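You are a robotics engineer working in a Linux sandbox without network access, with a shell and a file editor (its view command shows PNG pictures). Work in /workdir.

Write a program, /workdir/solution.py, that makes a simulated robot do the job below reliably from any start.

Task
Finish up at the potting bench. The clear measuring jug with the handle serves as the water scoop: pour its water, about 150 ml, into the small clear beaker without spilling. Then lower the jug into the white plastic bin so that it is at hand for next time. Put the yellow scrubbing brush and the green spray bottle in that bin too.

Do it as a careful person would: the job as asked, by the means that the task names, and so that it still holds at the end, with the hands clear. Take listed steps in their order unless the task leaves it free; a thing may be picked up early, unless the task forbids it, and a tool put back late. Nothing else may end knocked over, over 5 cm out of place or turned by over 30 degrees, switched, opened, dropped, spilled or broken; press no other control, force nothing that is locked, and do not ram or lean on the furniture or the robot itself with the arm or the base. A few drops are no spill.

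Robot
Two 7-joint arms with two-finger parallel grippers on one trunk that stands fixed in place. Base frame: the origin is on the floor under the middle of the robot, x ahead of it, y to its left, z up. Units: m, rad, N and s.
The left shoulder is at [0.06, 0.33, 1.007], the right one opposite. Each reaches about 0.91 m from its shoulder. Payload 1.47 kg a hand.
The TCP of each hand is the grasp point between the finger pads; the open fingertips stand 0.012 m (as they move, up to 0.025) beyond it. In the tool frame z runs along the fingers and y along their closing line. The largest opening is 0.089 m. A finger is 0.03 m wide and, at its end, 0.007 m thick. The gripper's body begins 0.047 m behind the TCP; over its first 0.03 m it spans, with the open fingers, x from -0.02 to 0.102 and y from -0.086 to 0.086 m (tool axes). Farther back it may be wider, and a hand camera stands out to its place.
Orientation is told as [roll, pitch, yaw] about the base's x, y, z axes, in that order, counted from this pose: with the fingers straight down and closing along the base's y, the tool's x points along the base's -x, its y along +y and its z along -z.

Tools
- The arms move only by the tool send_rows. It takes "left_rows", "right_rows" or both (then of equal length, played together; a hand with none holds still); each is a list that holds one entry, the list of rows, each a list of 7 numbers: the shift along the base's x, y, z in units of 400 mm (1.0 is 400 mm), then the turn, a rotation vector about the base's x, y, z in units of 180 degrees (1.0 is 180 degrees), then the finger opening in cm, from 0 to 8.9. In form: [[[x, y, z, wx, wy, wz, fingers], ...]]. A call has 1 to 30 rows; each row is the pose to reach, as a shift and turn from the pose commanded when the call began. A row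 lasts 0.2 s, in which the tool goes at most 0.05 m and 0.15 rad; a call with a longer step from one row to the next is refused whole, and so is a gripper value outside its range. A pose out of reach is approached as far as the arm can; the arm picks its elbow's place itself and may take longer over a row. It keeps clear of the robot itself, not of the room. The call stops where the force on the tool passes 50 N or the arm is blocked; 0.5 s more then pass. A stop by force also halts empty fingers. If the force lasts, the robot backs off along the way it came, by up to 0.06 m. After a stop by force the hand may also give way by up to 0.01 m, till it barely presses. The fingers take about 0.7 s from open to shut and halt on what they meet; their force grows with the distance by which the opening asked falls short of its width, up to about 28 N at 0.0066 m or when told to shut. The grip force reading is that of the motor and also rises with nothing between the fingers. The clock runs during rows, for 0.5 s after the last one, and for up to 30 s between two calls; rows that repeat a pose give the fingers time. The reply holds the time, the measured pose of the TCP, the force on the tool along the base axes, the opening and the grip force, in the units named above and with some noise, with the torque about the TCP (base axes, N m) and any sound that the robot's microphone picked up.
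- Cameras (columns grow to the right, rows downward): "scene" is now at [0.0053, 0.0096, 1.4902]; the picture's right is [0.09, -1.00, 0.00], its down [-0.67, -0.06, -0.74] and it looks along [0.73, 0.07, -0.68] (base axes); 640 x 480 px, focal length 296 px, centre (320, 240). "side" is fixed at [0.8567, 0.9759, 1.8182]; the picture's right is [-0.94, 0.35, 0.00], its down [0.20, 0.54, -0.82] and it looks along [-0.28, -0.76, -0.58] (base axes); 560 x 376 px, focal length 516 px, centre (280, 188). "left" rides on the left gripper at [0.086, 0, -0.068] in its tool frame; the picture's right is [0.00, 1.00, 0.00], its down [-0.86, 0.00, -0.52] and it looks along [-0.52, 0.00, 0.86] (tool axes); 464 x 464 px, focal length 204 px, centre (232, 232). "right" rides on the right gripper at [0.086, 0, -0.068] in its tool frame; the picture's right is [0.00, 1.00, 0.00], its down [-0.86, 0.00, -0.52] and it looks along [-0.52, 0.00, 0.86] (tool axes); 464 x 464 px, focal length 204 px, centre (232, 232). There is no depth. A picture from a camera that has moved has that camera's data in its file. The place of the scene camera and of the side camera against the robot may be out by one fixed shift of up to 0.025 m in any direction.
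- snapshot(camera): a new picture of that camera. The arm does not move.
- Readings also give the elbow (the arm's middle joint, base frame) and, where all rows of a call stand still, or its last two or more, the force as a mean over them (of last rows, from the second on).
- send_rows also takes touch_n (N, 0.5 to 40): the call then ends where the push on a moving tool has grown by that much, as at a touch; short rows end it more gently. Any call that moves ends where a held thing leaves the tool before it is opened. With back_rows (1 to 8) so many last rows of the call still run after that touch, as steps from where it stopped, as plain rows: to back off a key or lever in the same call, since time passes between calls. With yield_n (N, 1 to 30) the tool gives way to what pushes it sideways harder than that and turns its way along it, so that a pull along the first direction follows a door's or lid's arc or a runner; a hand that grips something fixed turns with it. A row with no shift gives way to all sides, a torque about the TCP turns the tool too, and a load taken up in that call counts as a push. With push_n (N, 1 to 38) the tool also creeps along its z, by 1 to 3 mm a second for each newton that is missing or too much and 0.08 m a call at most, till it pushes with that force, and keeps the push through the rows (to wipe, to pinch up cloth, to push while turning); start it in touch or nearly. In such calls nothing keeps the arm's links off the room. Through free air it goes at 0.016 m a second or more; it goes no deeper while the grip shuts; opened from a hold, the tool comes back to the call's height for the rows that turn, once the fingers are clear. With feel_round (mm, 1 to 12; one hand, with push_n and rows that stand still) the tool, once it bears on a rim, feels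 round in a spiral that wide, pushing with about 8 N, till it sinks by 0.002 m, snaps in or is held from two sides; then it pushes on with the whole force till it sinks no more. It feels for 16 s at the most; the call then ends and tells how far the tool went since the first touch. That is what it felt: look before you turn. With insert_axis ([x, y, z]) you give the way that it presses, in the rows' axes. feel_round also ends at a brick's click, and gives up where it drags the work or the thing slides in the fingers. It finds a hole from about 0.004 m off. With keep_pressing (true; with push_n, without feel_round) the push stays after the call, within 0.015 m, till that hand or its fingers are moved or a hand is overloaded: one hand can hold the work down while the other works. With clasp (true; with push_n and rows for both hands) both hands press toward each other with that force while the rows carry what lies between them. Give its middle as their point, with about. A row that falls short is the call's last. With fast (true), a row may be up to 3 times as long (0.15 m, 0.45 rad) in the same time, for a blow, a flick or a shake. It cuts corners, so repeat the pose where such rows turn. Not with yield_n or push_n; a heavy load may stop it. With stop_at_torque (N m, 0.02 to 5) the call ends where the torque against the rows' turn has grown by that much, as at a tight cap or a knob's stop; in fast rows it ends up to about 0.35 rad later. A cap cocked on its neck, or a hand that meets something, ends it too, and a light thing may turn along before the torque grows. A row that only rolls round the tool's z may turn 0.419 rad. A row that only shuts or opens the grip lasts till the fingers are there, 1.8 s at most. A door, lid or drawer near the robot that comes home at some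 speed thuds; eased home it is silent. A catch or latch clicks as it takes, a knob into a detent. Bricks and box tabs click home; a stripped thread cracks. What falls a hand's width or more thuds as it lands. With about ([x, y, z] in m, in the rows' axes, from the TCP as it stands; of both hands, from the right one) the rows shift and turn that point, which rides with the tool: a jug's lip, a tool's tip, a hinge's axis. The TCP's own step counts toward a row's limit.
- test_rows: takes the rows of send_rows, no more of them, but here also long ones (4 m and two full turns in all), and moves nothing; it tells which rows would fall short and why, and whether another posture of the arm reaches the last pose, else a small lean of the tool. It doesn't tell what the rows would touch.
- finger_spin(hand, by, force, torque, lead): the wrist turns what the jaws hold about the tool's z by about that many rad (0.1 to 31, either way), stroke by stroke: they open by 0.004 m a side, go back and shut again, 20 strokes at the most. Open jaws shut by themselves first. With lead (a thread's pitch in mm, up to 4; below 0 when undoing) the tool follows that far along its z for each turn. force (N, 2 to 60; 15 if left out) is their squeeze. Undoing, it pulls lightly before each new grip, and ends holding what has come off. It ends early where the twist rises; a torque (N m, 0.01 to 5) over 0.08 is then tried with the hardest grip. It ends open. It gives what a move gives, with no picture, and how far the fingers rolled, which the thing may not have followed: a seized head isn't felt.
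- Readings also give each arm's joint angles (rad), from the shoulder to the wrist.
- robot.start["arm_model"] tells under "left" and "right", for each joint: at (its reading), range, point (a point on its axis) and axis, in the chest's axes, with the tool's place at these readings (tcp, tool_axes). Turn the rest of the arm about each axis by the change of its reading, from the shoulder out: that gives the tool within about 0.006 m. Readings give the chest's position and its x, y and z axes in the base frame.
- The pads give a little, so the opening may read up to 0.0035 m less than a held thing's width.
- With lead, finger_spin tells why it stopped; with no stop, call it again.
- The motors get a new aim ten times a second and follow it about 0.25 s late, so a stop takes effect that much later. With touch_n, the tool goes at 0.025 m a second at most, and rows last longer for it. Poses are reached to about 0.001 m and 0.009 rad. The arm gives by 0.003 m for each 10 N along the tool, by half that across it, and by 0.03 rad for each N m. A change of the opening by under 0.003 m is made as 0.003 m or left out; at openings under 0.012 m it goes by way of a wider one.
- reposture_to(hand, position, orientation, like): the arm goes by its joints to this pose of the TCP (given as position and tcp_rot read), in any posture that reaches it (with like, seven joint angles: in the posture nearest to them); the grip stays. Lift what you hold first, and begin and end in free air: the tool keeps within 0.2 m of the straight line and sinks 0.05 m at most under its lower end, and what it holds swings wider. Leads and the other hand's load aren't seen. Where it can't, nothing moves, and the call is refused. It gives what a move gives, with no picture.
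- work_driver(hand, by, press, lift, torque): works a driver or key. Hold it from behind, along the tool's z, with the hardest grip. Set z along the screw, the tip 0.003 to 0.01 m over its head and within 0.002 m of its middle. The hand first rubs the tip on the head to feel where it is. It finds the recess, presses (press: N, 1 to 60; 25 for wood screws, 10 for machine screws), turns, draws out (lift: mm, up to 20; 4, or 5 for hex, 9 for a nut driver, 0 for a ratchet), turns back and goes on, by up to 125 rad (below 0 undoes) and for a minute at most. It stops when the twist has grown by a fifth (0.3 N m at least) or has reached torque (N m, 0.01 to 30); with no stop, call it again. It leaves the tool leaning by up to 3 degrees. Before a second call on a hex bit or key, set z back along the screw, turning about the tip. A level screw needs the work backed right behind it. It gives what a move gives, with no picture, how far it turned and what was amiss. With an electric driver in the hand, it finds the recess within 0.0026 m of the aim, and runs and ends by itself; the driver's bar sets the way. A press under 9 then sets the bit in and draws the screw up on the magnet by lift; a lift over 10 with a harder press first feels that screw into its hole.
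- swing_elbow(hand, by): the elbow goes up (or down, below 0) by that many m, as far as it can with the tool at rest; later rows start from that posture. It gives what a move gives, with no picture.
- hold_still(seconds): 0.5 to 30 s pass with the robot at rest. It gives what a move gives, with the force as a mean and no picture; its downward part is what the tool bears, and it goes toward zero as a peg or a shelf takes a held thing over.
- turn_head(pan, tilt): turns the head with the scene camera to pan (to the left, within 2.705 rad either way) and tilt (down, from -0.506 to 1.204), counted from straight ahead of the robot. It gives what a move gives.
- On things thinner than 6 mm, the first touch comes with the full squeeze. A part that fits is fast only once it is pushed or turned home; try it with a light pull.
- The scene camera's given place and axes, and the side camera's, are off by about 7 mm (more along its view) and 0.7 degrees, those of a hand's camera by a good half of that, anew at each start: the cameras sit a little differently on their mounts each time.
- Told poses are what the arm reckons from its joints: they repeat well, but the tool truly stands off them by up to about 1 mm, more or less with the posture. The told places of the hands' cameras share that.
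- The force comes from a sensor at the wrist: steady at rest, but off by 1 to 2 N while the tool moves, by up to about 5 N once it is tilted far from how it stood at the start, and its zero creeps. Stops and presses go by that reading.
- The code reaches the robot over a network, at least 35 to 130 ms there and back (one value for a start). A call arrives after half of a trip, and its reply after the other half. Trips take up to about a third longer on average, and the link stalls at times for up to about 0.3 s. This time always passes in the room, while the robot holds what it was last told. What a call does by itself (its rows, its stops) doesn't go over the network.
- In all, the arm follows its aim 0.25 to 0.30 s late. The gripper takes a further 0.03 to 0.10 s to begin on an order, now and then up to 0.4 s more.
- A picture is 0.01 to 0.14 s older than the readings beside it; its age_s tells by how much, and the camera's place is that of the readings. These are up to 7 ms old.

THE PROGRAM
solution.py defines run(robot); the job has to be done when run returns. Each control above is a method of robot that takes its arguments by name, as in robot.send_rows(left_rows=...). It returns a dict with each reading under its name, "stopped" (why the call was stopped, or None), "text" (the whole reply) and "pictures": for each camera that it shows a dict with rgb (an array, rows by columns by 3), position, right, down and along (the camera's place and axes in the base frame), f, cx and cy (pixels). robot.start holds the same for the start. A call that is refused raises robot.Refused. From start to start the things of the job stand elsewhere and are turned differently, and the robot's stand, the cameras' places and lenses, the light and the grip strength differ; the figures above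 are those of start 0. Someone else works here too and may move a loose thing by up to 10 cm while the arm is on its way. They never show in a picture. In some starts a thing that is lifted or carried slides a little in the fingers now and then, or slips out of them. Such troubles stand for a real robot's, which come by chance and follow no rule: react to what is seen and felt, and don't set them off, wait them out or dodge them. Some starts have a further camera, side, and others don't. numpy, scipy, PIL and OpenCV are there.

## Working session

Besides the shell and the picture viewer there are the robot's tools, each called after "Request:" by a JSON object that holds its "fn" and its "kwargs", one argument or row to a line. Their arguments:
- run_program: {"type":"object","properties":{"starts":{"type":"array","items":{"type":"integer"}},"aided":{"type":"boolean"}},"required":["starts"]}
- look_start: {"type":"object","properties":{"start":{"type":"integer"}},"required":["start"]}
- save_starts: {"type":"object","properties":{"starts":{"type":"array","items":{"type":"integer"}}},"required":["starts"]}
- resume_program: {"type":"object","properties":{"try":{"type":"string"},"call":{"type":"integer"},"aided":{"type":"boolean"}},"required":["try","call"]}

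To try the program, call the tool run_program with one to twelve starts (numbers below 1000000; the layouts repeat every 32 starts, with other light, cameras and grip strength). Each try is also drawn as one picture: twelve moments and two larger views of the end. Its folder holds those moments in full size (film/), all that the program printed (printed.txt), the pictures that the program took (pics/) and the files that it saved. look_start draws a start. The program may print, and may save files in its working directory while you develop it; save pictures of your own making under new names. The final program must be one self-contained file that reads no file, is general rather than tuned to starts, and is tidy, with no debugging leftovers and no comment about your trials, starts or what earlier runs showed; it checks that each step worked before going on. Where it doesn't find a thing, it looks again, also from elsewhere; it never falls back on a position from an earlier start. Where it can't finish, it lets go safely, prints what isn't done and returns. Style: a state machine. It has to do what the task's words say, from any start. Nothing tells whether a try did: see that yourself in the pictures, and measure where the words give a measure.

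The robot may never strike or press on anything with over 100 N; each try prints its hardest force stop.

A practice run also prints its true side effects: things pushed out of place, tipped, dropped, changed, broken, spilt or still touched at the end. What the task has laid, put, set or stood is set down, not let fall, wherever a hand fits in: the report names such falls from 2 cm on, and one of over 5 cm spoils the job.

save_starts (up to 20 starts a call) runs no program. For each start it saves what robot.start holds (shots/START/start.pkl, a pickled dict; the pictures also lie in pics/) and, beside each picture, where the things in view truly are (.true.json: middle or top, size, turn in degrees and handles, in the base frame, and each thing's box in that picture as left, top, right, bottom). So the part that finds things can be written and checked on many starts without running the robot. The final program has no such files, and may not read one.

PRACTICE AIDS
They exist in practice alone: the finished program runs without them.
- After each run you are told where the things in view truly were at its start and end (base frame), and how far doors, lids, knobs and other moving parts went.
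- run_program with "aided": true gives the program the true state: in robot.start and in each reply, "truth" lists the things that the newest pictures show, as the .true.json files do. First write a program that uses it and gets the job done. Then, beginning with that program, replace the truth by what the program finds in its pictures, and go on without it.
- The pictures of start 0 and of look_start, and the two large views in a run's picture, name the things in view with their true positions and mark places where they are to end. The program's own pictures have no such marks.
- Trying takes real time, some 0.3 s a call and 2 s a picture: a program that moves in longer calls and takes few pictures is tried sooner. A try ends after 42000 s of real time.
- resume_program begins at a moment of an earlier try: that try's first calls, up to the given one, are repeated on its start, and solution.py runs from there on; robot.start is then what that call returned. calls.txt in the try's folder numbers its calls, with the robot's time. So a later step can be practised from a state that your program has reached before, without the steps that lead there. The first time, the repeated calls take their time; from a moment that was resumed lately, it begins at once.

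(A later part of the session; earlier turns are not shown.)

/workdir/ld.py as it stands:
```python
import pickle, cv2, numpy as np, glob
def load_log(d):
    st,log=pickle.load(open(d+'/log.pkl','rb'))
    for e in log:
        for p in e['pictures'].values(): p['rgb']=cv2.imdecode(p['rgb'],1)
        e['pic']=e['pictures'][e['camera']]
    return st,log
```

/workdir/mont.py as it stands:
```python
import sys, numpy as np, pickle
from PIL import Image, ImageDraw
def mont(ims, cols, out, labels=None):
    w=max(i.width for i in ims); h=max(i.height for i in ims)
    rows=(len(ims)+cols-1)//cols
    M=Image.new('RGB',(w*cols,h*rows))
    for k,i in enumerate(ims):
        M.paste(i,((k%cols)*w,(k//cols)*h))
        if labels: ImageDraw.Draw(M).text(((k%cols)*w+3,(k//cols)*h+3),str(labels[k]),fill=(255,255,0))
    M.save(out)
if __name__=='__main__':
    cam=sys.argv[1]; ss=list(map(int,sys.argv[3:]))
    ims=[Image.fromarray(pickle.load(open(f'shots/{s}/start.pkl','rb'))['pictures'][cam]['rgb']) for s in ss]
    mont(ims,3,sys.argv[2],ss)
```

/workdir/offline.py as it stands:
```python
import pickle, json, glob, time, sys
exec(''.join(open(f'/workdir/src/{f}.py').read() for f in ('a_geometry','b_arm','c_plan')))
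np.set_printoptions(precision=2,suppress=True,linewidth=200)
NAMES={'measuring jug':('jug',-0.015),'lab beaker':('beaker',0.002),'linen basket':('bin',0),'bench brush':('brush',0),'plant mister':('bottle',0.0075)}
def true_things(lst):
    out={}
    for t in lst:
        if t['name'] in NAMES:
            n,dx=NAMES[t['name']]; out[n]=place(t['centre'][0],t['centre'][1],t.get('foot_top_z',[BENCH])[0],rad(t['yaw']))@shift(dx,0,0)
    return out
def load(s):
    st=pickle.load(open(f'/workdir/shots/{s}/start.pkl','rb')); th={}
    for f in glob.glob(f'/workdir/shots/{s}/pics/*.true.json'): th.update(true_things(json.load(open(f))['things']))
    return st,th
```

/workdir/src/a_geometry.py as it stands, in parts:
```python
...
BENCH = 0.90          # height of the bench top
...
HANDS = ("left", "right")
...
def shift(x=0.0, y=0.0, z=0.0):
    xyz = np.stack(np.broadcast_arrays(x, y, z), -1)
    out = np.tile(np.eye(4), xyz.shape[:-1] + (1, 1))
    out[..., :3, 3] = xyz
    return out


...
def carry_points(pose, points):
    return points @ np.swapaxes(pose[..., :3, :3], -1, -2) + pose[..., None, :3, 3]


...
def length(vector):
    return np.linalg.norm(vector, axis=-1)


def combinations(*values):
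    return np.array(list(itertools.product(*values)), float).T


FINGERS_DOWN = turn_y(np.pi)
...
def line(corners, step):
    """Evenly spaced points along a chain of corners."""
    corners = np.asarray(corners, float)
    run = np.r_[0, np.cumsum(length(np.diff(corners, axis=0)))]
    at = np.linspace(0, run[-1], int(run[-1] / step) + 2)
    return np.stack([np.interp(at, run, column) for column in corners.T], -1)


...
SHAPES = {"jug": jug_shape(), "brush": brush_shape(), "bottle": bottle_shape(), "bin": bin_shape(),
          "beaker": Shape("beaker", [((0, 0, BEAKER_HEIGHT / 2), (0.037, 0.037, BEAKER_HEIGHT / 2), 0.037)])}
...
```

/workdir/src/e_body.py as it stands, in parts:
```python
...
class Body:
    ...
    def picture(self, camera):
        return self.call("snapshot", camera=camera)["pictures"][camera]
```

View /workdir/v/a.png

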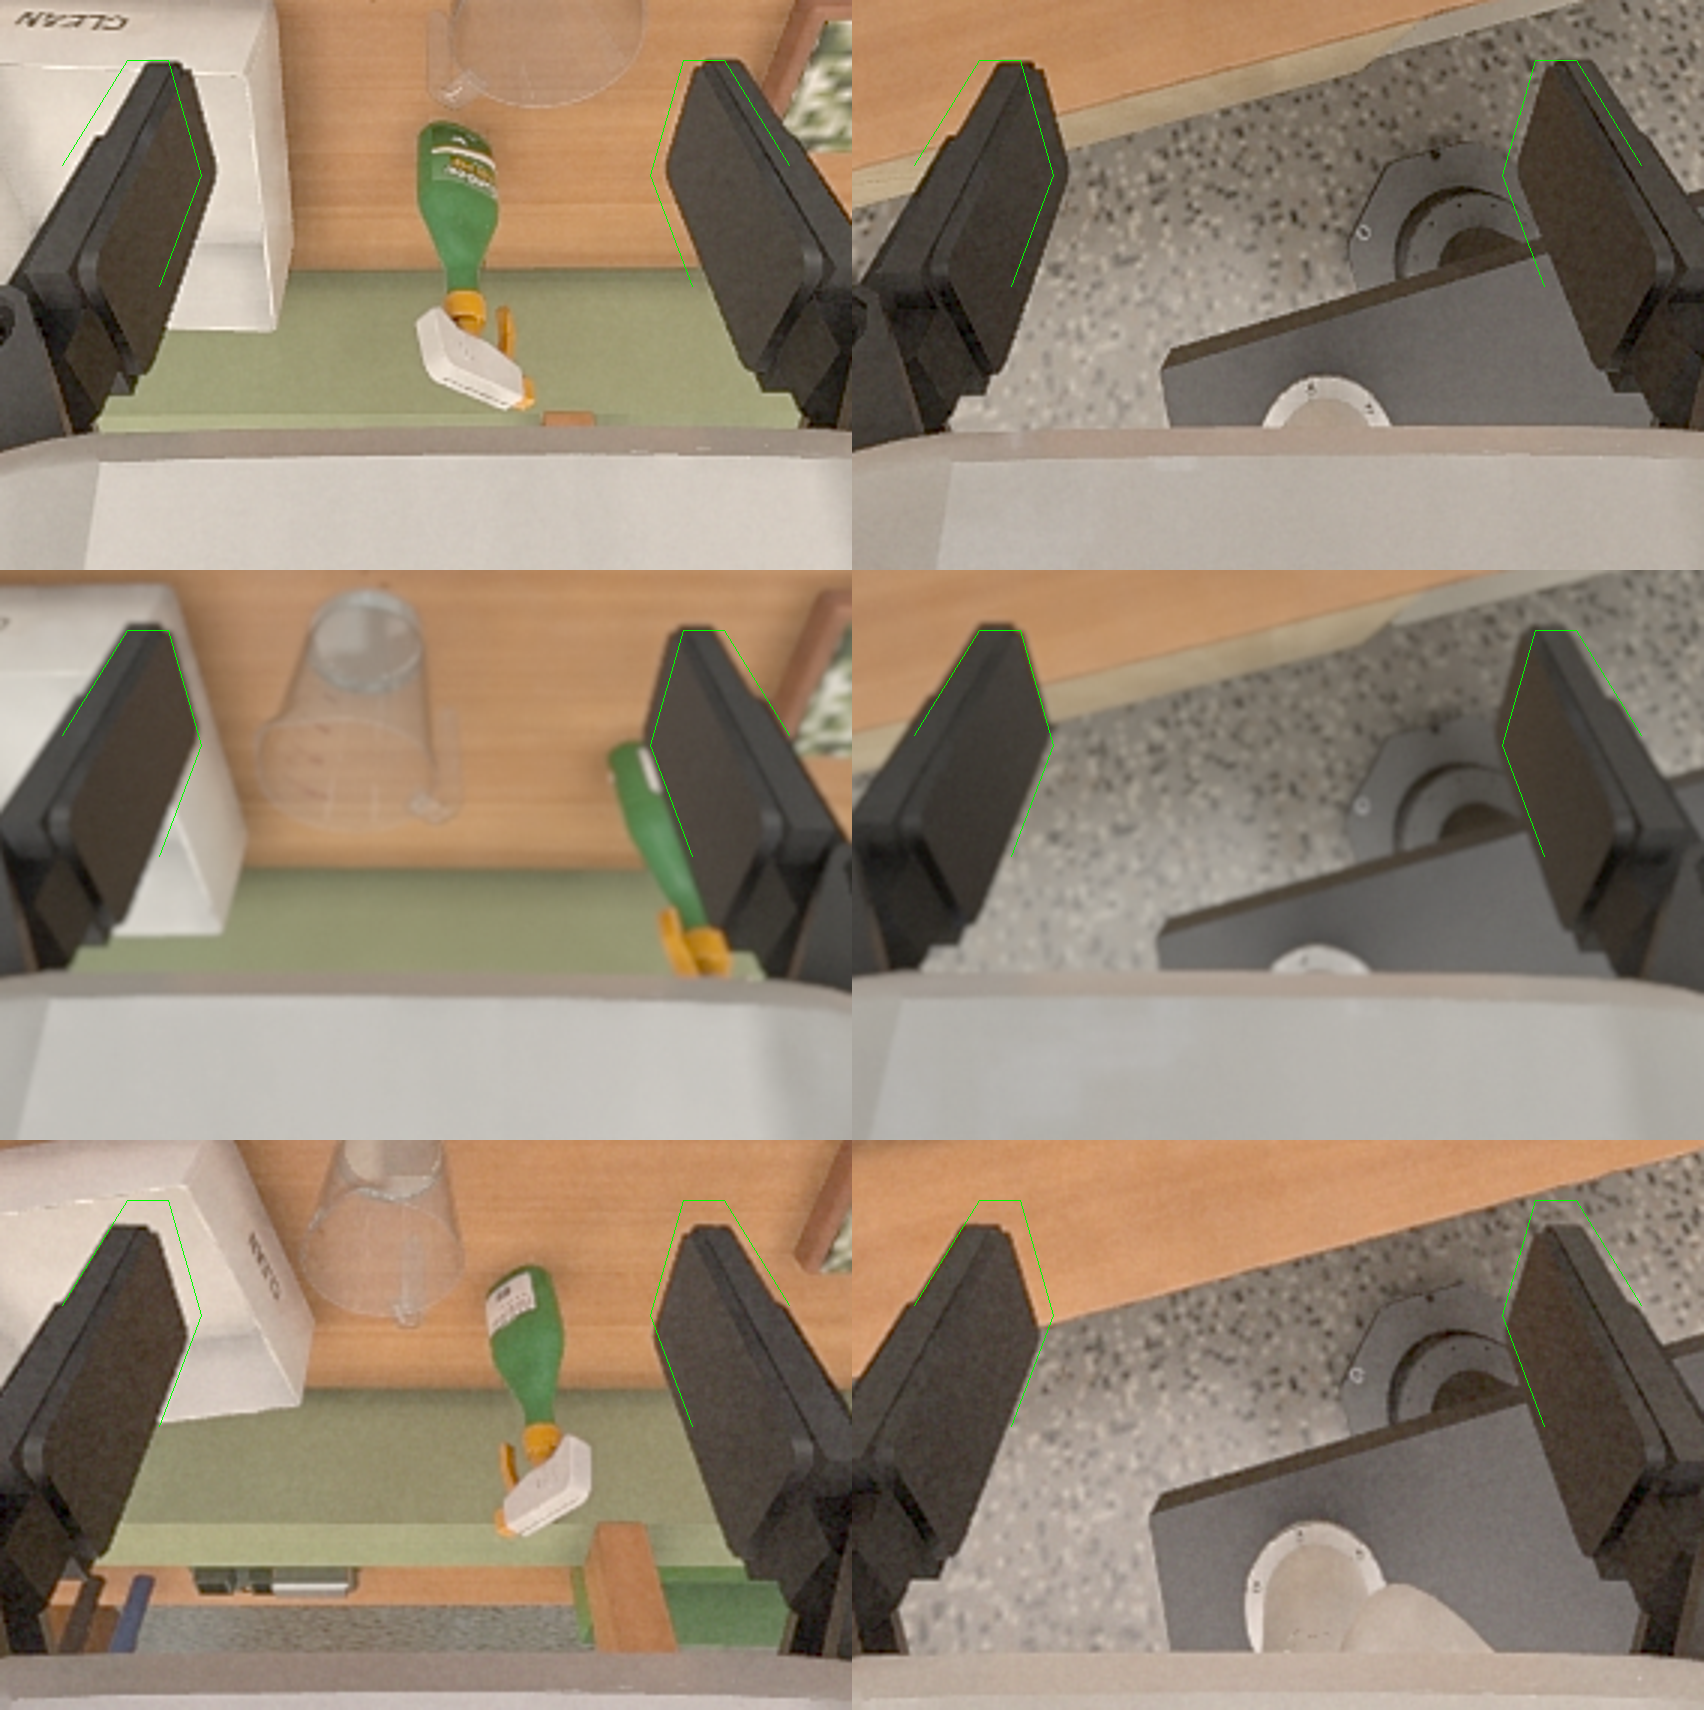

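```bash
cd /workdir && export OMP_NUM_THREADS=1 && cat > src/d1.py <<'E'
# ---------------------------------------------------------------- pictures

# Colours as log(red / green), log(blue / green) and log(green), less those of the bench's wood.
COLOURS = {"wood": (0.0, 0.0, 0.0), "wall": (-0.52, -0.05, 0.1), "white": (-0.37, 0.39, 0.4),
           "yellow": (-0.23, -0.35, 0.3), "green": (-0.95, -0.19, -0.2), "orange": (0.15, -0.85, 0.0)}
COLOUR_WEIGHTS = np.float32([1.0, 1.0, 0.25])
USUAL_WOOD = np.float32([0.43, -0.47, 4.65])


def log_colours(rgb):
    red, green, blue = np.moveaxis(np.log(rgb.astype(np.float32) + 4), -1, 0)
    return np.stack([red - green, blue - green, green], -1)


def sample(image, pixels):
    """The image's values at pixel positions (..., 2); zero outside it."""
    flat = pixels.reshape(-1, 2).astype(np.float32)
    grid = np.resize(flat, (-(-len(flat) // 1000), 1000, 2))
    values = cv2.remap(image, grid, None, cv2.INTER_LINEAR)
    return values.reshape((-1,) + image.shape[2:])[:len(flat)].reshape(pixels.shape[:-1] + image.shape[2:])


def search(score, spread, rounds=12, count=60):
    """The offsets from zero, of about this spread, with the highest score (cross-entropy search)."""
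    dice = np.random.default_rng(0)
    middle, scatter = np.zeros(len(spread)), np.diag(np.square(spread))
    best = middle
    for _ in range(rounds):
        tries = np.vstack([best, middle, dice.multivariate_normal(middle, scatter, count)])
        scores = score(tries)
        elite = tries[np.argsort(-scores, kind="stable")[:count // 6]]
        best, scatter = elite[0], 0.3 * scatter + 0.7 * (elite - middle).T @ (elite - middle) / len(elite)
        middle = elite.mean(0)
    return best, scores.max()


class View:
    """One picture. The offset corrects the camera's told place, in the camera's own axes."""

    def __init__(self, picture, offset=(0, 0, 0), wood=None):
        self.axes = np.stack([picture[key] for key in ("right", "down", "along")], 1)
        self.position = picture["position"] + self.axes @ offset
        self.focal, self.centre = picture["f"], np.array([picture["cx"], picture["cy"]]) - 0.5
        self.rgb = picture["rgb"]
        colours = log_colours(cv2.GaussianBlur(self.rgb, (0, 0), 0.6))
        self.wood = self.wood_colour(colours) if wood is None else wood
        self.colours = colours - self.wood

    def wood_colour(self, colours):
        x, y = combinations(np.arange(0.4, 0.9, 0.01), np.arange(-0.6, 0.6, 0.01))
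        seen = sample(colours, self.project(np.c_[x, y, np.full(len(x), BENCH)]))
        seen = seen[(np.abs(seen - USUAL_WOOD) < (0.3, 0.35, 0.7)).all(1)]
        return np.median(seen, 0) if len(seen) > 200 else USUAL_WOOD

    def project(self, points):
        local = (points - self.position) @ self.axes
        return self.centre + self.focal * local[..., :2] / np.maximum(local[..., 2:], 0.01)


def fingertip_outline(opening):
    """Points along the outline of an open fingertip as the hand's camera sees it, and a point within."""
    y = opening / 2
    corners = [(0.015, y + 0.007, -0.004), (0.015, y + 0.007, 0.012), (0.015, y, 0.012), (-0.015, y, 0.012),
               (-0.015, y, -0.012)]
    return line(corners, 0.0015), np.array([0.005, y + 0.003, 0.0])


def across(pixels, within):
    """Unit steps in the picture across a curve (..., points, 2), away from a pixel within it."""
    along = np.gradient(pixels, axis=-2)
    normal = along[..., ::-1] * (1, -1) / (length(along)[..., None] + 1e-9)
    return normal * np.sign(np.sum(normal * (pixels - within), -1, keepdims=True))


def mount_offset(sightings):
    """How far a hand's camera is off its told place, from pictures (view, tool, opening) of its black fingertips."""
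    def contrast(offsets):
        total = -2 * np.sum((offsets / 0.02) ** 2, 1)
        for (view, tool, opening), side in itertools.product(sightings, (-1, 1)):
            outline, within = fingertip_outline(opening)
            points = carry_points(tool, np.vstack([outline, within]) * (1, side, 1))
            pixels = view.project(points - (offsets @ view.axes.T)[:, None])
            edge, normal = pixels[:, :-1], across(pixels[:, :-1], pixels[:, -1:])
            bright = np.exp(view.colours[..., 2])
            for reach in (1.0, 3.5):
                step = sample(bright, edge + reach * normal) - sample(bright, edge - reach * normal)
                total += np.tanh(step).sum(1) * (sample(bright, pixels[:, -1]) < 0.5)
        return total
    return search(contrast, (0.003, 0.003, 0.004), 16, 200)[0]
E
cat > dv.py <<'E'
from offline import *
from ld import *
import os
for f in ('d1','d2','d3'):
    if os.path.exists(f'/workdir/src/{f}.py'): exec(open(f'/workdir/src/{f}.py').read())
def tool_of(r,hand):
    pose = shift(*r[hand + "_position"]); pose[:3, :3] = Rotation.from_euler("xyz", r[hand + "_tcp_rot"]).as_matrix()
    return pose @ FINGERS_DOWN
RUNS=[f'runs/011_start{s}' for s in (33,34,35,36,37,38,39,40,42,43,50,60)]
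E
cat > c2.py <<'E'
from dv import *
O=[]
for d in RUNS:
    st,log=load_log(d)
    for k,h in enumerate(HANDS):
        a=(View(st['pictures'][h]),tool_of(st,h),st[h+'_width']); e=[e for e in log if e['camera']==h][0]
        b=(View(e['pic']),tool_of(e['readings'],h),e['readings'][h+'_width'])
        t=time.time()
        print(d,h,*[np.round(mount_offset(x)*1000,1) for x in ([a],[b],[a,b])],round(time.time()-t,1))
for s in range(32):
    st,_=load(s)
    for h in HANDS: O.append(mount_offset([(View(st['pictures'][h]),tool_of(st,h),st[h+'_width'])]))
O=np.array(O)*1000; print(O.mean(0),O.std(0),np.abs(O).max(0))
E
python3 c2.py
```

```text
runs/011_start33 left [-3.  -0.  -1.4] [-3.4 -0.2 -1.2] [-3.2 -0.2 -1.2] 0.3
runs/011_start33 right [2.5 1.3 7.4] [2.2 1.5 7.9] [2.3 1.4 7.7] 0.3
runs/011_start34 left [-1.9  0.6 -1.5] [-1.3  0.8 -1.2] [-1.7  0.7 -1.3] 0.3
runs/011_start34 right [-2.7 -2.2  2.8] [-2.6 -1.8  2.6] [-2.6 -2.   2.7] 0.3
runs/011_start35 left [ 3.8 -3.8  0.4] [ 3.7 -3.6  0.8] [ 3.7 -3.7  0.6] 0.3
runs/011_start35 right [2.4 1.5 9. ] [2.  1.5 8.9] [2.2 1.5 9.1] 0.3
runs/011_start36 left [ 1.2  0.3 -1.7] [ 0.7  0.7 -1.9] [ 1.   0.4 -1.8] 0.3
runs/011_start36 right [-0.5  0.4  0.2] [-0.2  0.1  0.1] [-0.4  0.3  0. ] 0.3
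runs/011_start37 left [-1.3 -3.8  7.9] [-0.9 -3.8  8. ] [-1.1 -3.8  8. ] 0.3
runs/011_start37 right [ 0.9 -4.7  6. ] [ 1.2 -4.3  5.8] [ 1.  -4.5  5.8] 0.3
runs/011_start38 left [-2.6 -1.2 -1.6] [-2.5 -1.3 -1.5] [-2.6 -1.3 -1.6] 0.3
runs/011_start38 right [-3.2  0.7  4.6] [-3.1  0.6  4.6] [-3.1  0.6  4.6] 0.3
runs/011_start39 left [ 1.7 -3.9 -6.2] [ 1.6 -3.9 -6.3] [ 1.6 -3.9 -6.2] 0.3
runs/011_start39 right [ 8.5  2.9 10.1] [ 8.4  2.9 10.1] [ 8.4  2.8 10.2] 0.3
runs/011_start40 left [-0.4  0.4 -6.6] [-0.7  0.7 -6. ] [-0.5  0.5 -6.4] 0.3
runs/011_start40 right [ 0.2  0.2 -0.1] [ 0.5  0.7 -0. ] [ 0.3  0.4 -0.1] 0.3
runs/011_start42 left [ 0.5 -3.3  3.5] [ 0.8 -3.1  3.4] [ 0.6 -3.2  3.5] 0.3
runs/011_start42 right [ 0.9  2.8 -2.5] [ 0.7  3.2 -2.6] [ 0.8  3.  -2.6] 0.3
runs/011_start43 left [0.5 0.  0.2] [0.5 0.1 0.2] [0.5 0.  0.2] 0.3
runs/011_start43 right [ 3.8 -2.4  0.9] [ 3.8 -2.4  0.9] [ 3.8 -2.4  0.8] 0.3
runs/011_start50 left [ 0.4 -0.2 -0.4] [ 0.2 -0.2 -0.3] [ 0.3 -0.2 -0.4] 0.3
runs/011_start50 right [2.8 3.1 7.4] [2.5 3.  7.2] [2.7 3.1 7.4] 0.3
runs/011_start60 left [-1.2 -3.1  0.1] [-1.2 -3.   0.1] [-1.2 -3.1  0.1] 0.3
runs/011_start60 right [1.5 4.9 0.7] [1.4 5.3 0.3] [1.4 5.1 0.5] 0.3
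[ 0.36 -0.9   2.73] [2.58 2.42 4.32] [ 8.05  7.06 11.84]
```

```bash
cd /workdir && export OMP_NUM_THREADS=1 && cat > c3.py <<'E'
from dv import *
S=[]
for s in range(32):
    st,_=load(s)
    for h in HANDS: S.append([(View(st['pictures'][h]),tool_of(st,h),st[h+'_width'])])
for dy,dz,th,xx in ((0.001,0.012,0.007,0.015),(0.001,0.011,0.006,0.015),(0.0005,0.011,0.007,0.015),(0.0005,0.011,0.007,0.0155),(0.0008,0.0115,0.0065,0.0145)):
    def fingertip_outline(opening):
        y = opening / 2+dy
        corners = [(xx, y + th, -0.004), (xx, y + th, dz), (xx, y, dz), (-xx, y, dz),(-xx, y, -0.012)]
        return line(corners, 0.0015), np.array([0.005, y + 0.003, 0.0])
    O=np.array([mount_offset(x) for x in S])*1000; print(dy,dz,th,xx,O.mean(0),O.std(0),np.abs(O).max(0))
E
python3 c3.py
```

```text
0.001 0.012 0.007 0.015 [ 0.36 -0.9   2.73] [2.58 2.42 4.32] [ 8.05  7.06 11.84]
0.001 0.011 0.006 0.015 [ 0.36 -0.9   2.73] [2.58 2.42 4.32] [ 8.05  7.06 11.84]
0.0005 0.011 0.007 0.015 [ 0.36 -0.9   2.73] [2.58 2.42 4.32] [ 8.05  7.06 11.84]
0.0005 0.011 0.007 0.0155 [ 0.36 -0.9   2.73] [2.58 2.42 4.32] [ 8.05  7.06 11.84]
0.0008 0.0115 0.0065 0.0145 [ 0.36 -0.9   2.73] [2.58 2.42 4.32] [ 8.05  7.06 11.84]
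```

```bash
cd /workdir && export OMP_NUM_THREADS=1 && sed -i 's/^    O=np.array/    import dv; dv.fingertip_outline=fingertip_outline\n    O=np.array/' c3.py && python3 c3.py
```

```text
0.001 0.012 0.007 0.015 [ 0.36 -1.42  0.34] [2.63 2.49 4.42] [ 8.21  7.73 10.48]
0.001 0.011 0.006 0.015 [ 0.39 -0.73 -0.37] [2.62 2.48 4.41] [ 8.23  6.97 11.05]
0.0005 0.011 0.007 0.015 [ 0.36 -0.66  0.68] [2.61 2.46 4.38] [ 8.14  6.94 10.09]
0.0005 0.011 0.007 0.0155 [ 0.37 -0.9   0.65] [2.61 2.46 4.37] [ 8.16  7.22 10.14]
0.0008 0.0115 0.0065 0.0145 [ 0.38 -0.76  0.46] [2.61 2.48 4.36] [ 8.16  6.89 10.17]
```

```bash
cd /workdir && export OMP_NUM_THREADS=1 && python3 - <<'E'
s=open('src/d1.py').read()
s=s.replace("""    y = opening / 2
    corners = [(0.015, y + 0.007, -0.004), (0.015, y + 0.007, 0.012), (0.015, y, 0.012), (-0.015, y, 0.012),
               (-0.015, y, -0.012)]""","""    y, tip = opening / 2 + 0.0005, 0.0105
    corners = [(0.015, y + 0.007, -0.004), (0.015, y + 0.007, tip), (0.015, y, tip), (-0.015, y, tip),
               (-0.015, y, -0.012)]""")
s=s.replace("""    def __init__(self, picture, offset=(0, 0, 0), wood=None):""","""    def __init__(self, picture, offset=(0, 0, 0), wood=None, tool=None):""")
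s=s.replace("""        self.colours = colours - self.wood
""","""        self.colours = colours - self.wood
        self.open = np.ones(self.rgb.shape[:2], np.float32)          # zero where the camera's own hand is
        if tool is not None:
            self.open[int(self.project(carry_points(tool, PALM_EDGE))[0, 1]):] = 0
        self.open[self.colours[..., 2] + 0.5 * np.abs(self.colours[..., 0] + 0.35) < DARK] = 0
        self.kinds = {}
""")
s=s.replace("""    def project(self, points):""","""    def evidence(self, colour):
        \"\"\"Per pixel: 1 for that colour, -1 for the background, 0 for what may stand in front of such a thing.\"\"\"
        if colour not in self.kinds:
            def nearer_than(names):
                own = np.float32(COLOURS[colour]) * COLOUR_WEIGHTS
                others = np.float32([COLOURS[name] for name in names if name != colour]) * COLOUR_WEIGHTS
                toward = 2 * (own - others) / length(own - others)[:, None] ** 2
                return ((self.colours * COLOUR_WEIGHTS) @ toward.T - np.sum(toward * (own + others), 1) / 2).min(-1)
            own = np.clip(2 * nearer_than(COLOURS), -1, 1)
            apart = length(((self.colours[..., None, :] - np.float32(list(COLOURS.values()))) * COLOUR_WEIGHTS))
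            background = apart.argmin(-1) < 2
            self.kinds[colour] = np.where(background | (own > 0), own, 0.3 * own) * self.open
        return self.kinds[colour]

    def project(self, points):""")
s=s.replace("USUAL_WOOD =","DARK = -0.9\nPALM_EDGE = np.array([[0.021, 0, -0.045]])\nUSUAL_WOOD =")
open('src/d1.py','w').write(s)
E
cat > c4.py <<'E'
from dv import *
from PIL import Image
from mont import mont
def cams(st,log):
    out={}
    for h in HANDS:
        e=[e for e in log if e['camera']==h][0]; b=View(e['pic'])
        out[h]=(mount_offset([(View(st['pictures'][h]),tool_of(st,h),st[h+'_width']),(b,tool_of(e['readings'],h),e['readings'][h+'_width'])]),b.wood)
    out['scene']=(np.zeros(3),View(log[0]['pic']).wood)
    return out
def view_of(e,C):
    c=e['camera']; return View(e['pic'],*C[c],None if c=='scene' else tool_of(e['readings'],c))
if __name__=='__main__':
    ims=[]
    for d,idx in ((RUNS[0],(1,22,35)),(RUNS[3],(1,2,0)),(RUNS[8],(1,2,-2))):
        st,log=load_log(d); C=cams(st,log)
        for i in idx:
            v=view_of(log[i],C); t=time.time()
            E={c:v.evidence(c) for c in ('white','yellow','green','orange')}; print(time.time()-t)
            im=np.zeros(v.rgb.shape)+v.rgb*0.3*v.open[...,None]+(1-v.open[...,None])*np.array([0,0,120])
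            for c,col in (('white',(255,255,255)),('yellow',(255,255,0)),('green',(0,255,0)),('orange',(255,60,0))):
                a=np.clip(E[c],0,1)[...,None]; im=im*(1-a)+a*col
            ims.append(Image.fromarray(im.astype(np.uint8)))
    mont(ims,3,'v/a.png')
E
python3 c4.py
```

```text
0.2552063465118408
0.2340712547302246
0.23854303359985352
0.22983407974243164
0.2270030975341797
0.34351634979248047
0.21887779235839844
0.22385597229003906
0.21515369415283203
```

View /workdir/v/a.png

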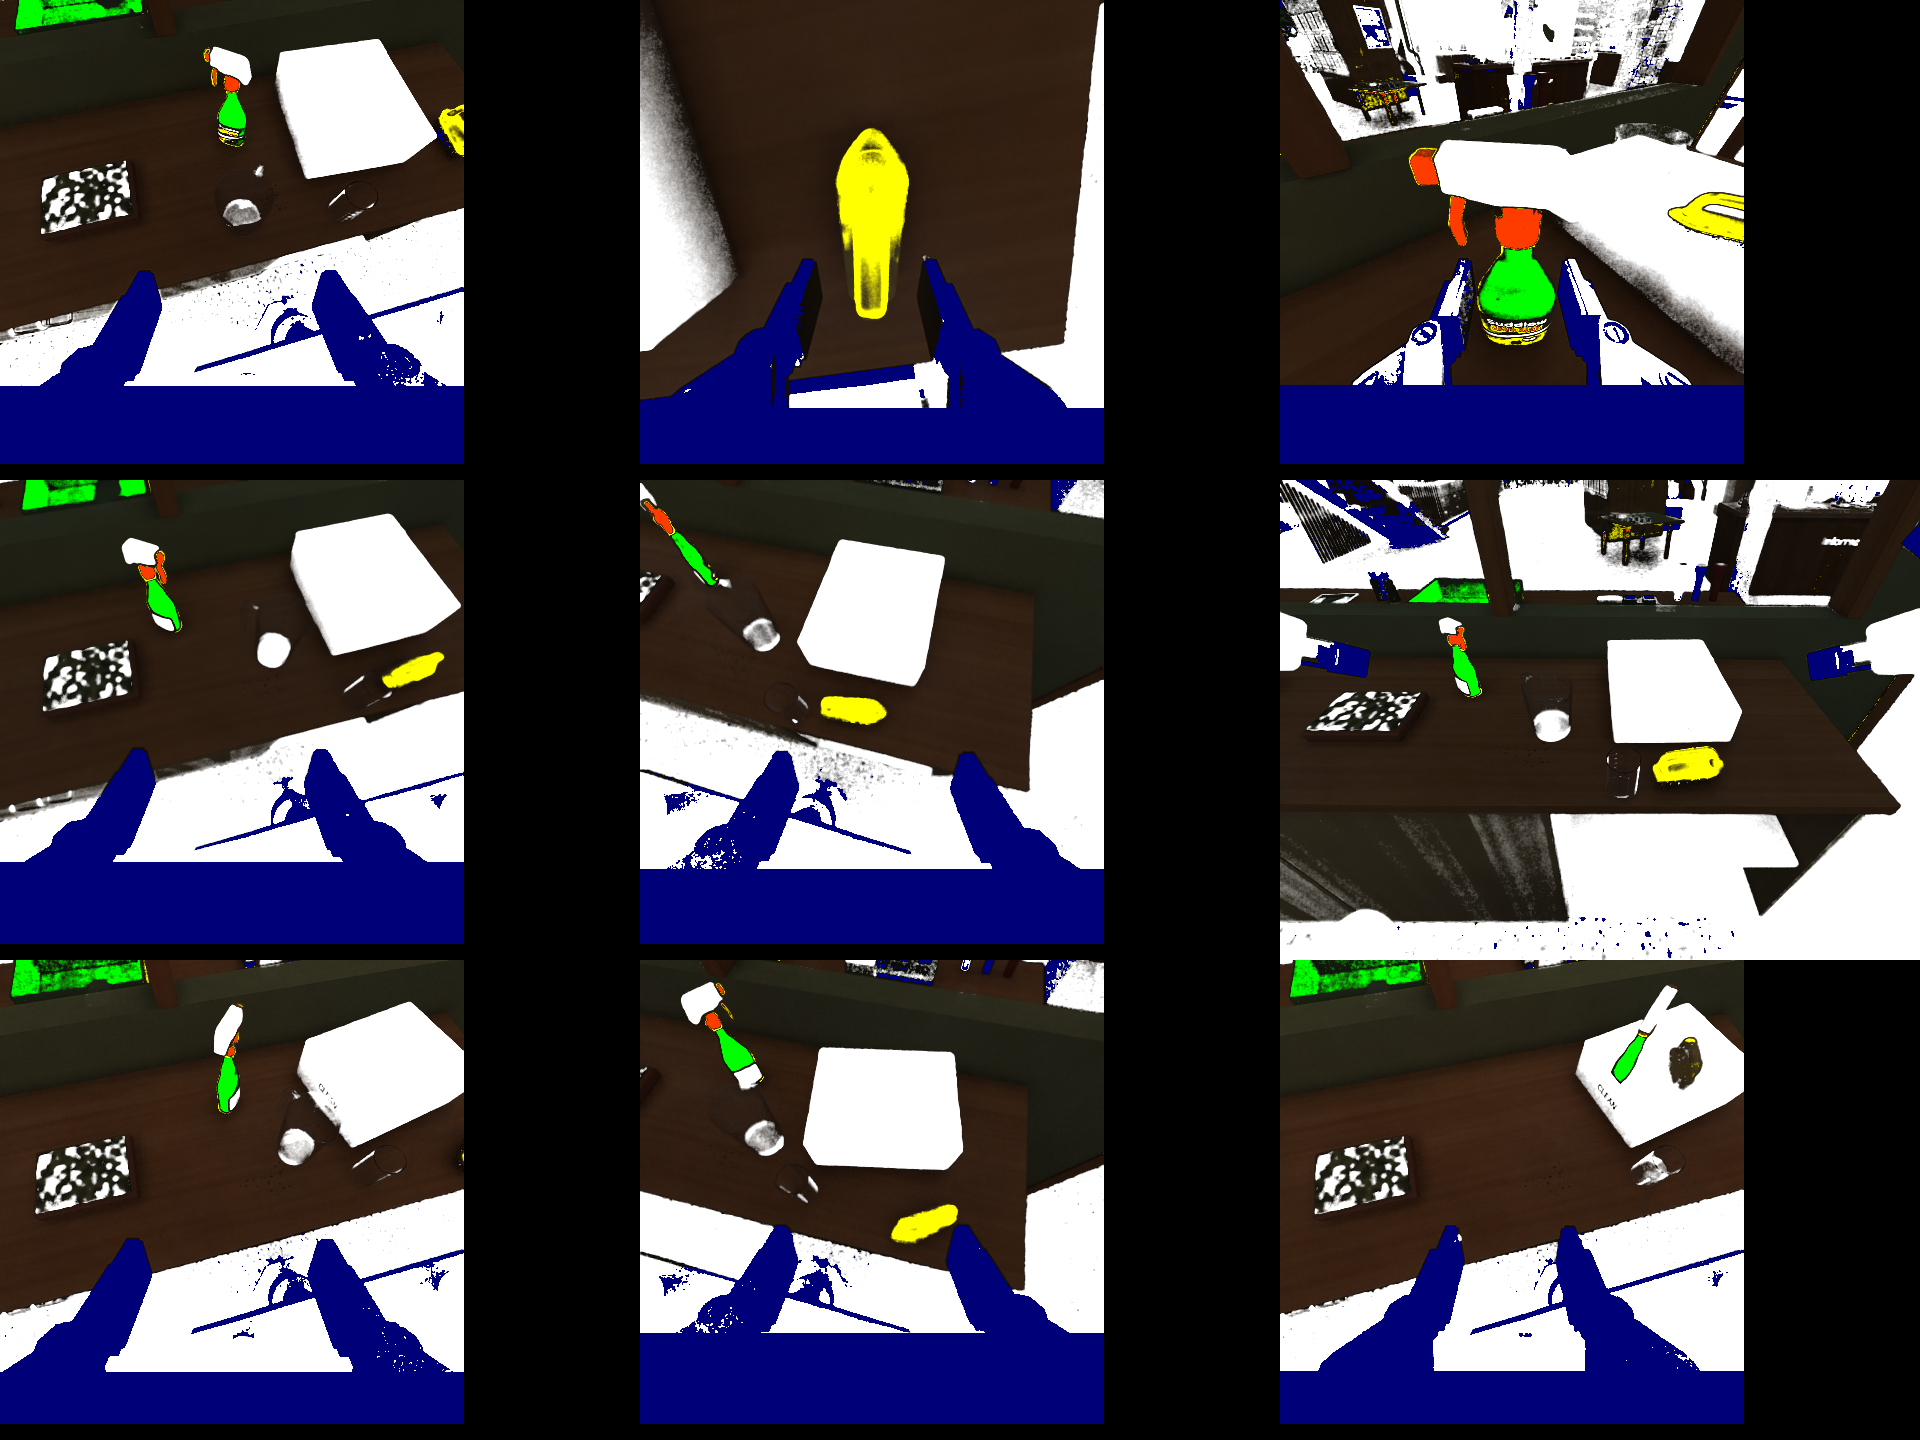

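```bash
cd /workdir && export OMP_NUM_THREADS=1 && python3 - <<'E'
s=open('src/d1.py').read()
s=s.replace("def __init__(self, picture, offset=(0, 0, 0), wood=None, tool=None):","def __init__(self, picture, offset=(0, 0, 0), wood=None, hands=()):")
s=s.replace("""        self.open = np.ones(self.rgb.shape[:2], np.float32)          # zero where the camera's own hand is
        if tool is not None:
            self.open[int(self.project(carry_points(tool, PALM_EDGE))[0, 1]):] = 0
        self.open[self.colours[..., 2] + 0.5 * np.abs(self.colours[..., 0] + 0.35) < DARK] = 0
""","""        self.open = np.ones(self.rgb.shape[:2], np.float32)          # zero where a hand is in the way
        for tool, opening in hands:
            for part in hand_parts(opening):
                fill(self.open, self.project(carry_points(tool, part)), 0)
""")
s=s.replace("DARK = -0.9\nPALM_EDGE = np.array([[0.021, 0, -0.045]])\n","")
s=s.replace("class View:",'''def fill(image, pixels, value):
    corners = np.round(8 * np.clip(pixels, -3000, 3000)).astype(np.int32)
    cv2.fillConvexPoly(image, cv2.convexHull(corners), value, cv2.LINE_8, 3)


def hand_parts(opening):
    """Convex parts that cover the fingers, their links and the gripper's body in a picture."""
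    y, tip = opening / 2, 0.026 - 1.7 * opening ** 2
    finger = [(y - 0.0005, tip), (y + 0.009, tip), (y - 0.0005, tip - 0.04), (y + 0.013, tip - 0.04)]
    link = [(y - 0.0005, tip - 0.033), (y + 0.02, tip - 0.033), (y / 2 + 0.002, -0.055), (0.07, -0.055)]
    parts = [np.array([(x, side * y, z) for x in (-0.0165, 0.0165) for y, z in outline])
             for side in (-1, 1) for outline in (finger, link)]
    return parts + [combinations((-0.03, 0.022), (-0.07, 0.07), (-0.06, -0.045)).T]


class View:''')
open('src/d1.py','w').write(s)
s=open('c4.py').read()
s=s.replace("None if c=='scene' else tool_of(e['readings'],c))","[(tool_of(e['readings'],h),e['readings'][h+'_width']) for h in HANDS if h==c])")
open('c4.py','w').write(s)
E
cat > c5.py <<'E'
from c4 import *
import matplotlib
E
python3 c5.py; cat > c5.py <<'E'
from c4 import *
def mask(v,parts,T,er=1):
    m=np.zeros(v.rgb.shape[:2],np.uint8)
    for q in parts: fill(m,v.project(carry_points(T,q)),1)
    k=np.ones((2*abs(er)+1,)*2,np.uint8)
    return ((cv2.erode(m,k) if er>0 else cv2.dilate(m,k))>0)
S={k:[] for k in COLOURS}; rng=np.random.default_rng(0); ims=[]
def add(k,v,m,n=150):
    c=v.colours[m&(v.open>0)]
    if len(c): S[k].append(c[rng.integers(0,len(c),n)])
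for d in RUNS:
    st,log=load_log(d); C=cams(st,log)
    for i,e in enumerate(log):
        if e['camera']=='scene' or not (i<3 or e['tags'][3]=='look_at' and e['tags'][4]=='approach'): continue
        v=view_of(e,C); th=true_things(e['truth']); P=SHAPES['bottle'].parts
        if any(t['tilt']>3 for t in e['truth']): continue
        if 'brush' in th: add('yellow',v,mask(v,[q for _,q in SHAPES['brush'].parts],th['brush'],2))
        if 'bottle' in th:
            hd=mask(v,[q for c,q in P if c=='white'],th['bottle'],-1)
            add('orange',v,mask(v,[P[2][1]],th['bottle'],1)&~hd)
            add('green',v,mask(v,[P[0][1]*(.8,.8,.4)+(0,0,0.07)],th['bottle'],1)&~hd)
        if 'bin' in th and i<3:
            add('white',v,mask(v,[SHAPES['bin'].parts[0][1]],th['bin'],2))
            m=mask(v,[combinations((0.42,0.85),(-0.55,0.2),(0.9,)).T],np.eye(4)); w=mask(v,[combinations((1.0,),(-0.55,0.5),(0.95,1.05)).T],np.eye(4))
            for n in th:
                o=mask(v,[SHAPES[n].points if SHAPES[n].points is not None else SHAPES['bin'].parts[0][1] if n=='bin' else combinations((-.04,.04),(-.04,.04),(0,.1)).T],th[n],-3); m&=~o; w&=~o
            add('wood',v,m,600); add('wall',v,w)
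    if d in RUNS[:3]:
        for i in (5,22,36):
            v=view_of(log[i],C); ims.append(Image.fromarray((v.rgb*(0.5+0.5*v.open[...,None])+(1-v.open[...,None])*np.array([0,0,90])).astype(np.uint8)))
col=dict(wood=(150,90,40),wall=(120,160,100),white=(255,255,255),yellow=(255,255,0),green=(0,255,0),orange=(255,80,0))
A=np.zeros((464,464,3),np.uint8);B=A.copy();D=A.copy()
for k in S:
    c=np.vstack(S[k]); print(k,np.quantile(c,[0.05,0.25,0.5,0.75,0.95],axis=0).T.round(2).tolist())
    u=np.clip((c*(200,200,200)+(300,320,280)).astype(int),0,463)
    A[463-u[:,1],u[:,0]]=col[k]; B[463-u[:,1],u[:,2]]=col[k]; D[463-u[:,2],u[:,0]]=col[k]
mont([Image.fromarray(x) for x in (A,B,D)]+ims,4,'v/a.png',['a,b','L,b','a,L']+['']*9)
E
python3 c5.py
```

```text
Traceback (most recent call last):
  File "/workdir/c5.py", line 2, in <module>
    import matplotlib
ModuleNotFoundError: No module named 'matplotlib'
Traceback (most recent call last):
  File "/workdir/c5.py", line 16, in <module>
    if any(t['tilt']>3 for t in e['truth']): continue
       ~~~^^^^^^^^^^^^^^^^^^^^^^^^^^^^^^^^^
  File "/workdir/c5.py", line 16, in <genexpr>
    if any(t['tilt']>3 for t in e['truth']): continue
           ~^^^^^^^^
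KeyError: 'tilt'
```

View /workdir/v/a.png

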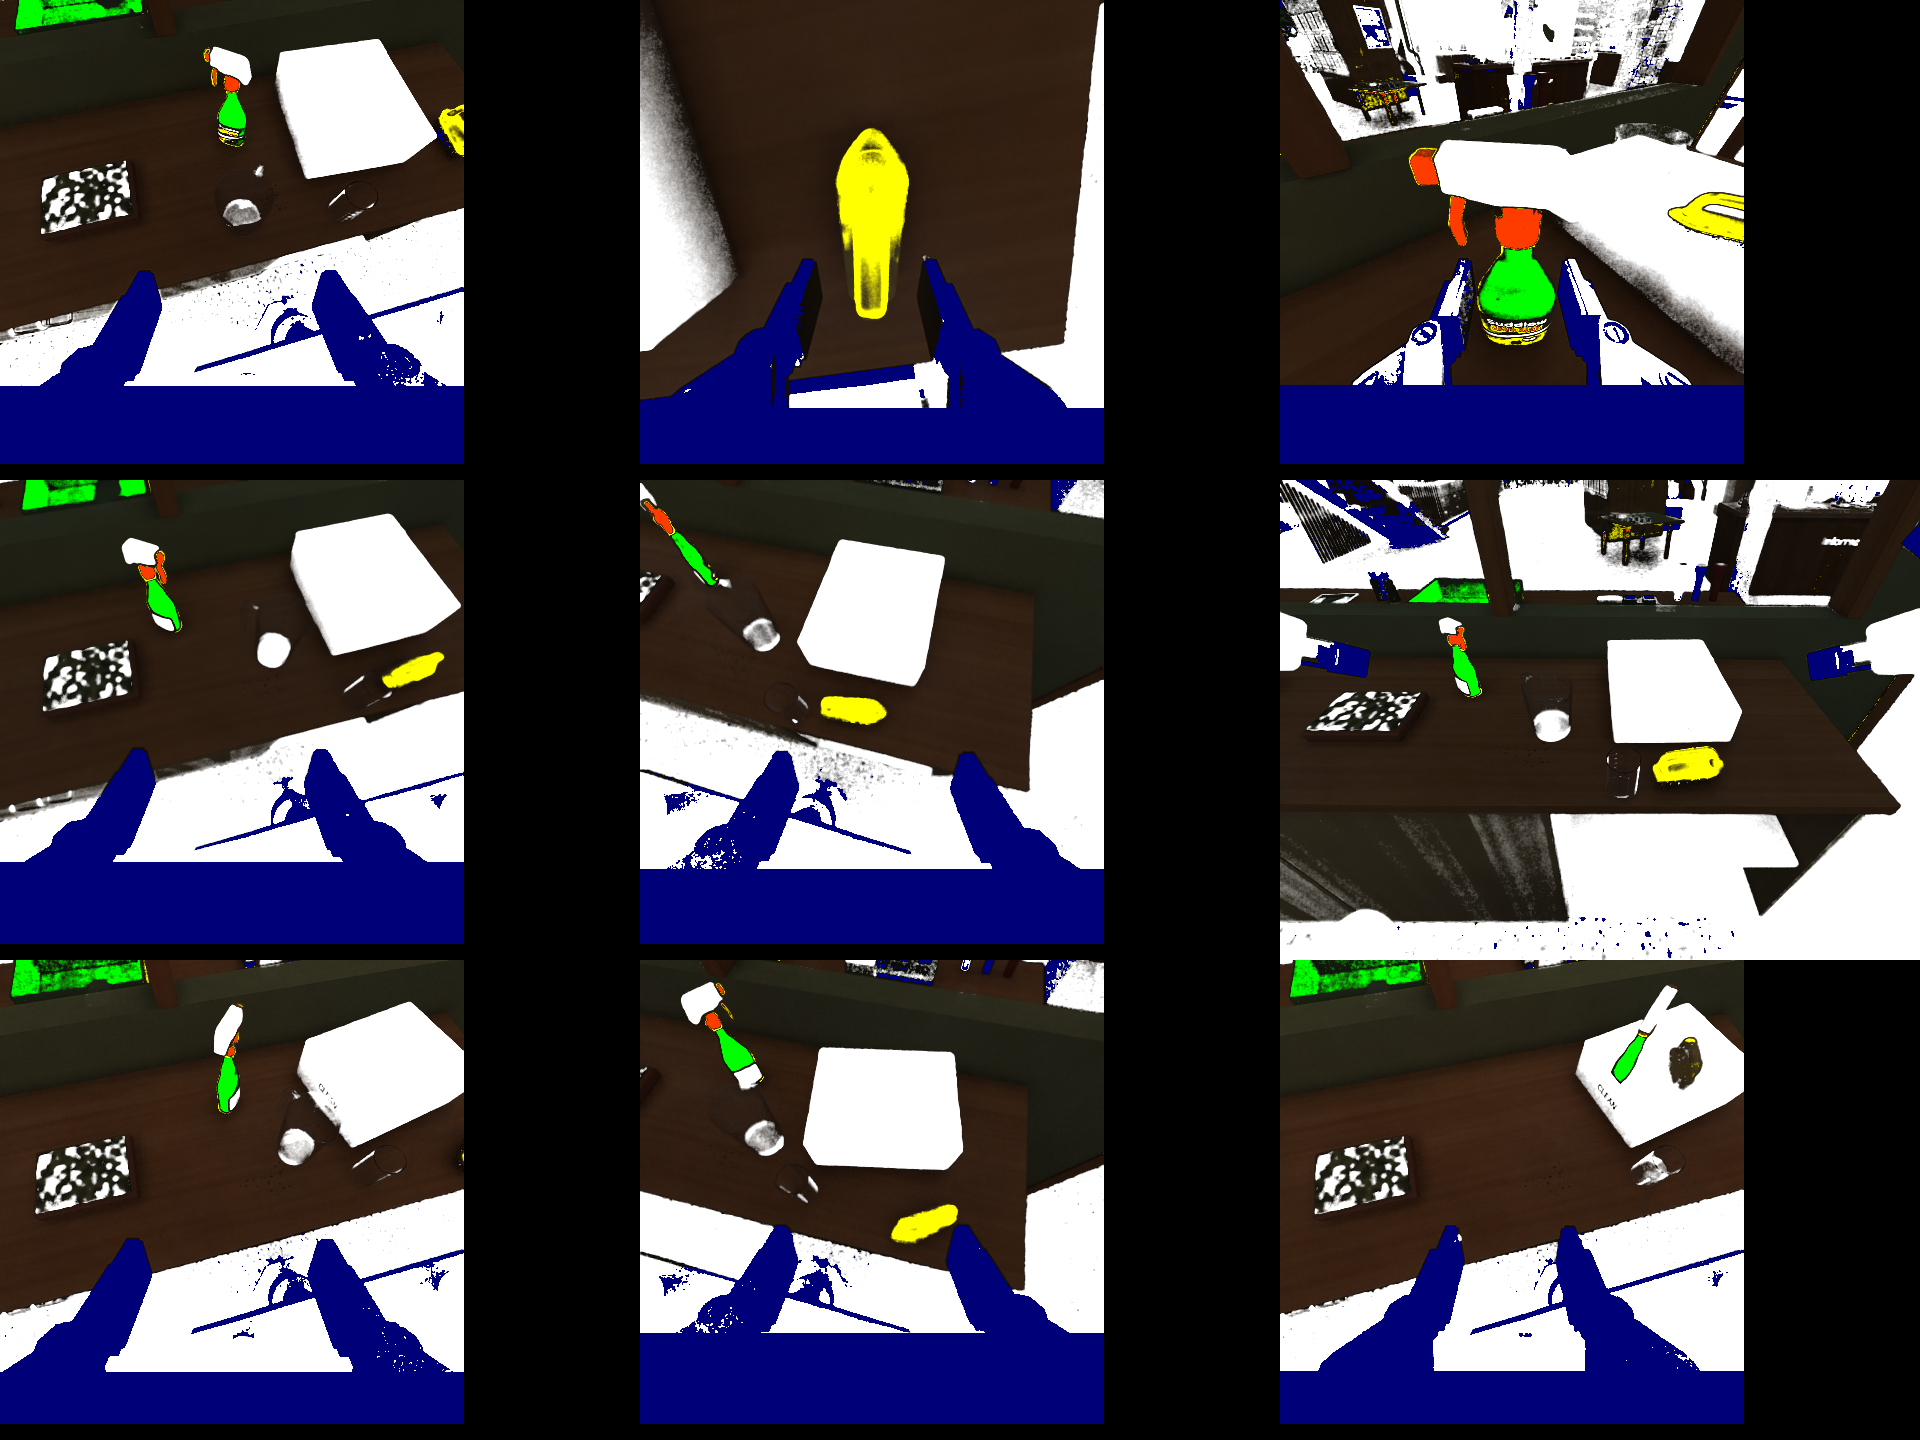

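```bash
cd /workdir && export OMP_NUM_THREADS=1 && sed -i "s/t\['tilt'\]>3/t.get('tilt',0)>3/" c5.py && rm v/a.png && python3 c5.py
```

```text
wood [[-0.04, -0.01, 0.01, 0.02, 0.05], [-0.07, -0.02, 0.0, 0.03, 0.08], [-0.26, -0.06, 0.0, 0.05, 0.12]]
wall [[-0.47, -0.45, -0.44, -0.42, -0.38], [0.02, 0.06, 0.08, 0.11, 0.14], [-0.09, 0.02, 0.08, 0.15, 0.34]]
white [[-0.39, -0.38, -0.37, -0.35, -0.27], [0.32, 0.37, 0.39, 0.41, 0.44], [0.13, 0.38, 0.49, 0.6, 0.66]]
yellow [[-0.26, -0.24, -0.22, -0.2, -0.14], [-0.48, -0.39, -0.32, -0.24, -0.09], [0.0, 0.18, 0.28, 0.38, 0.5]]
green [[-1.06, -1.01, -0.97, -0.92, -0.7], [-0.4, -0.33, -0.27, -0.22, -0.12], [-0.44, -0.26, -0.18, -0.09, 0.01]]
orange [[-0.95, -0.45, 0.07, 0.14, 0.18], [-1.9, -1.25, -0.72, -0.35, -0.07], [-0.45, -0.29, -0.2, -0.06, 0.07]]
```

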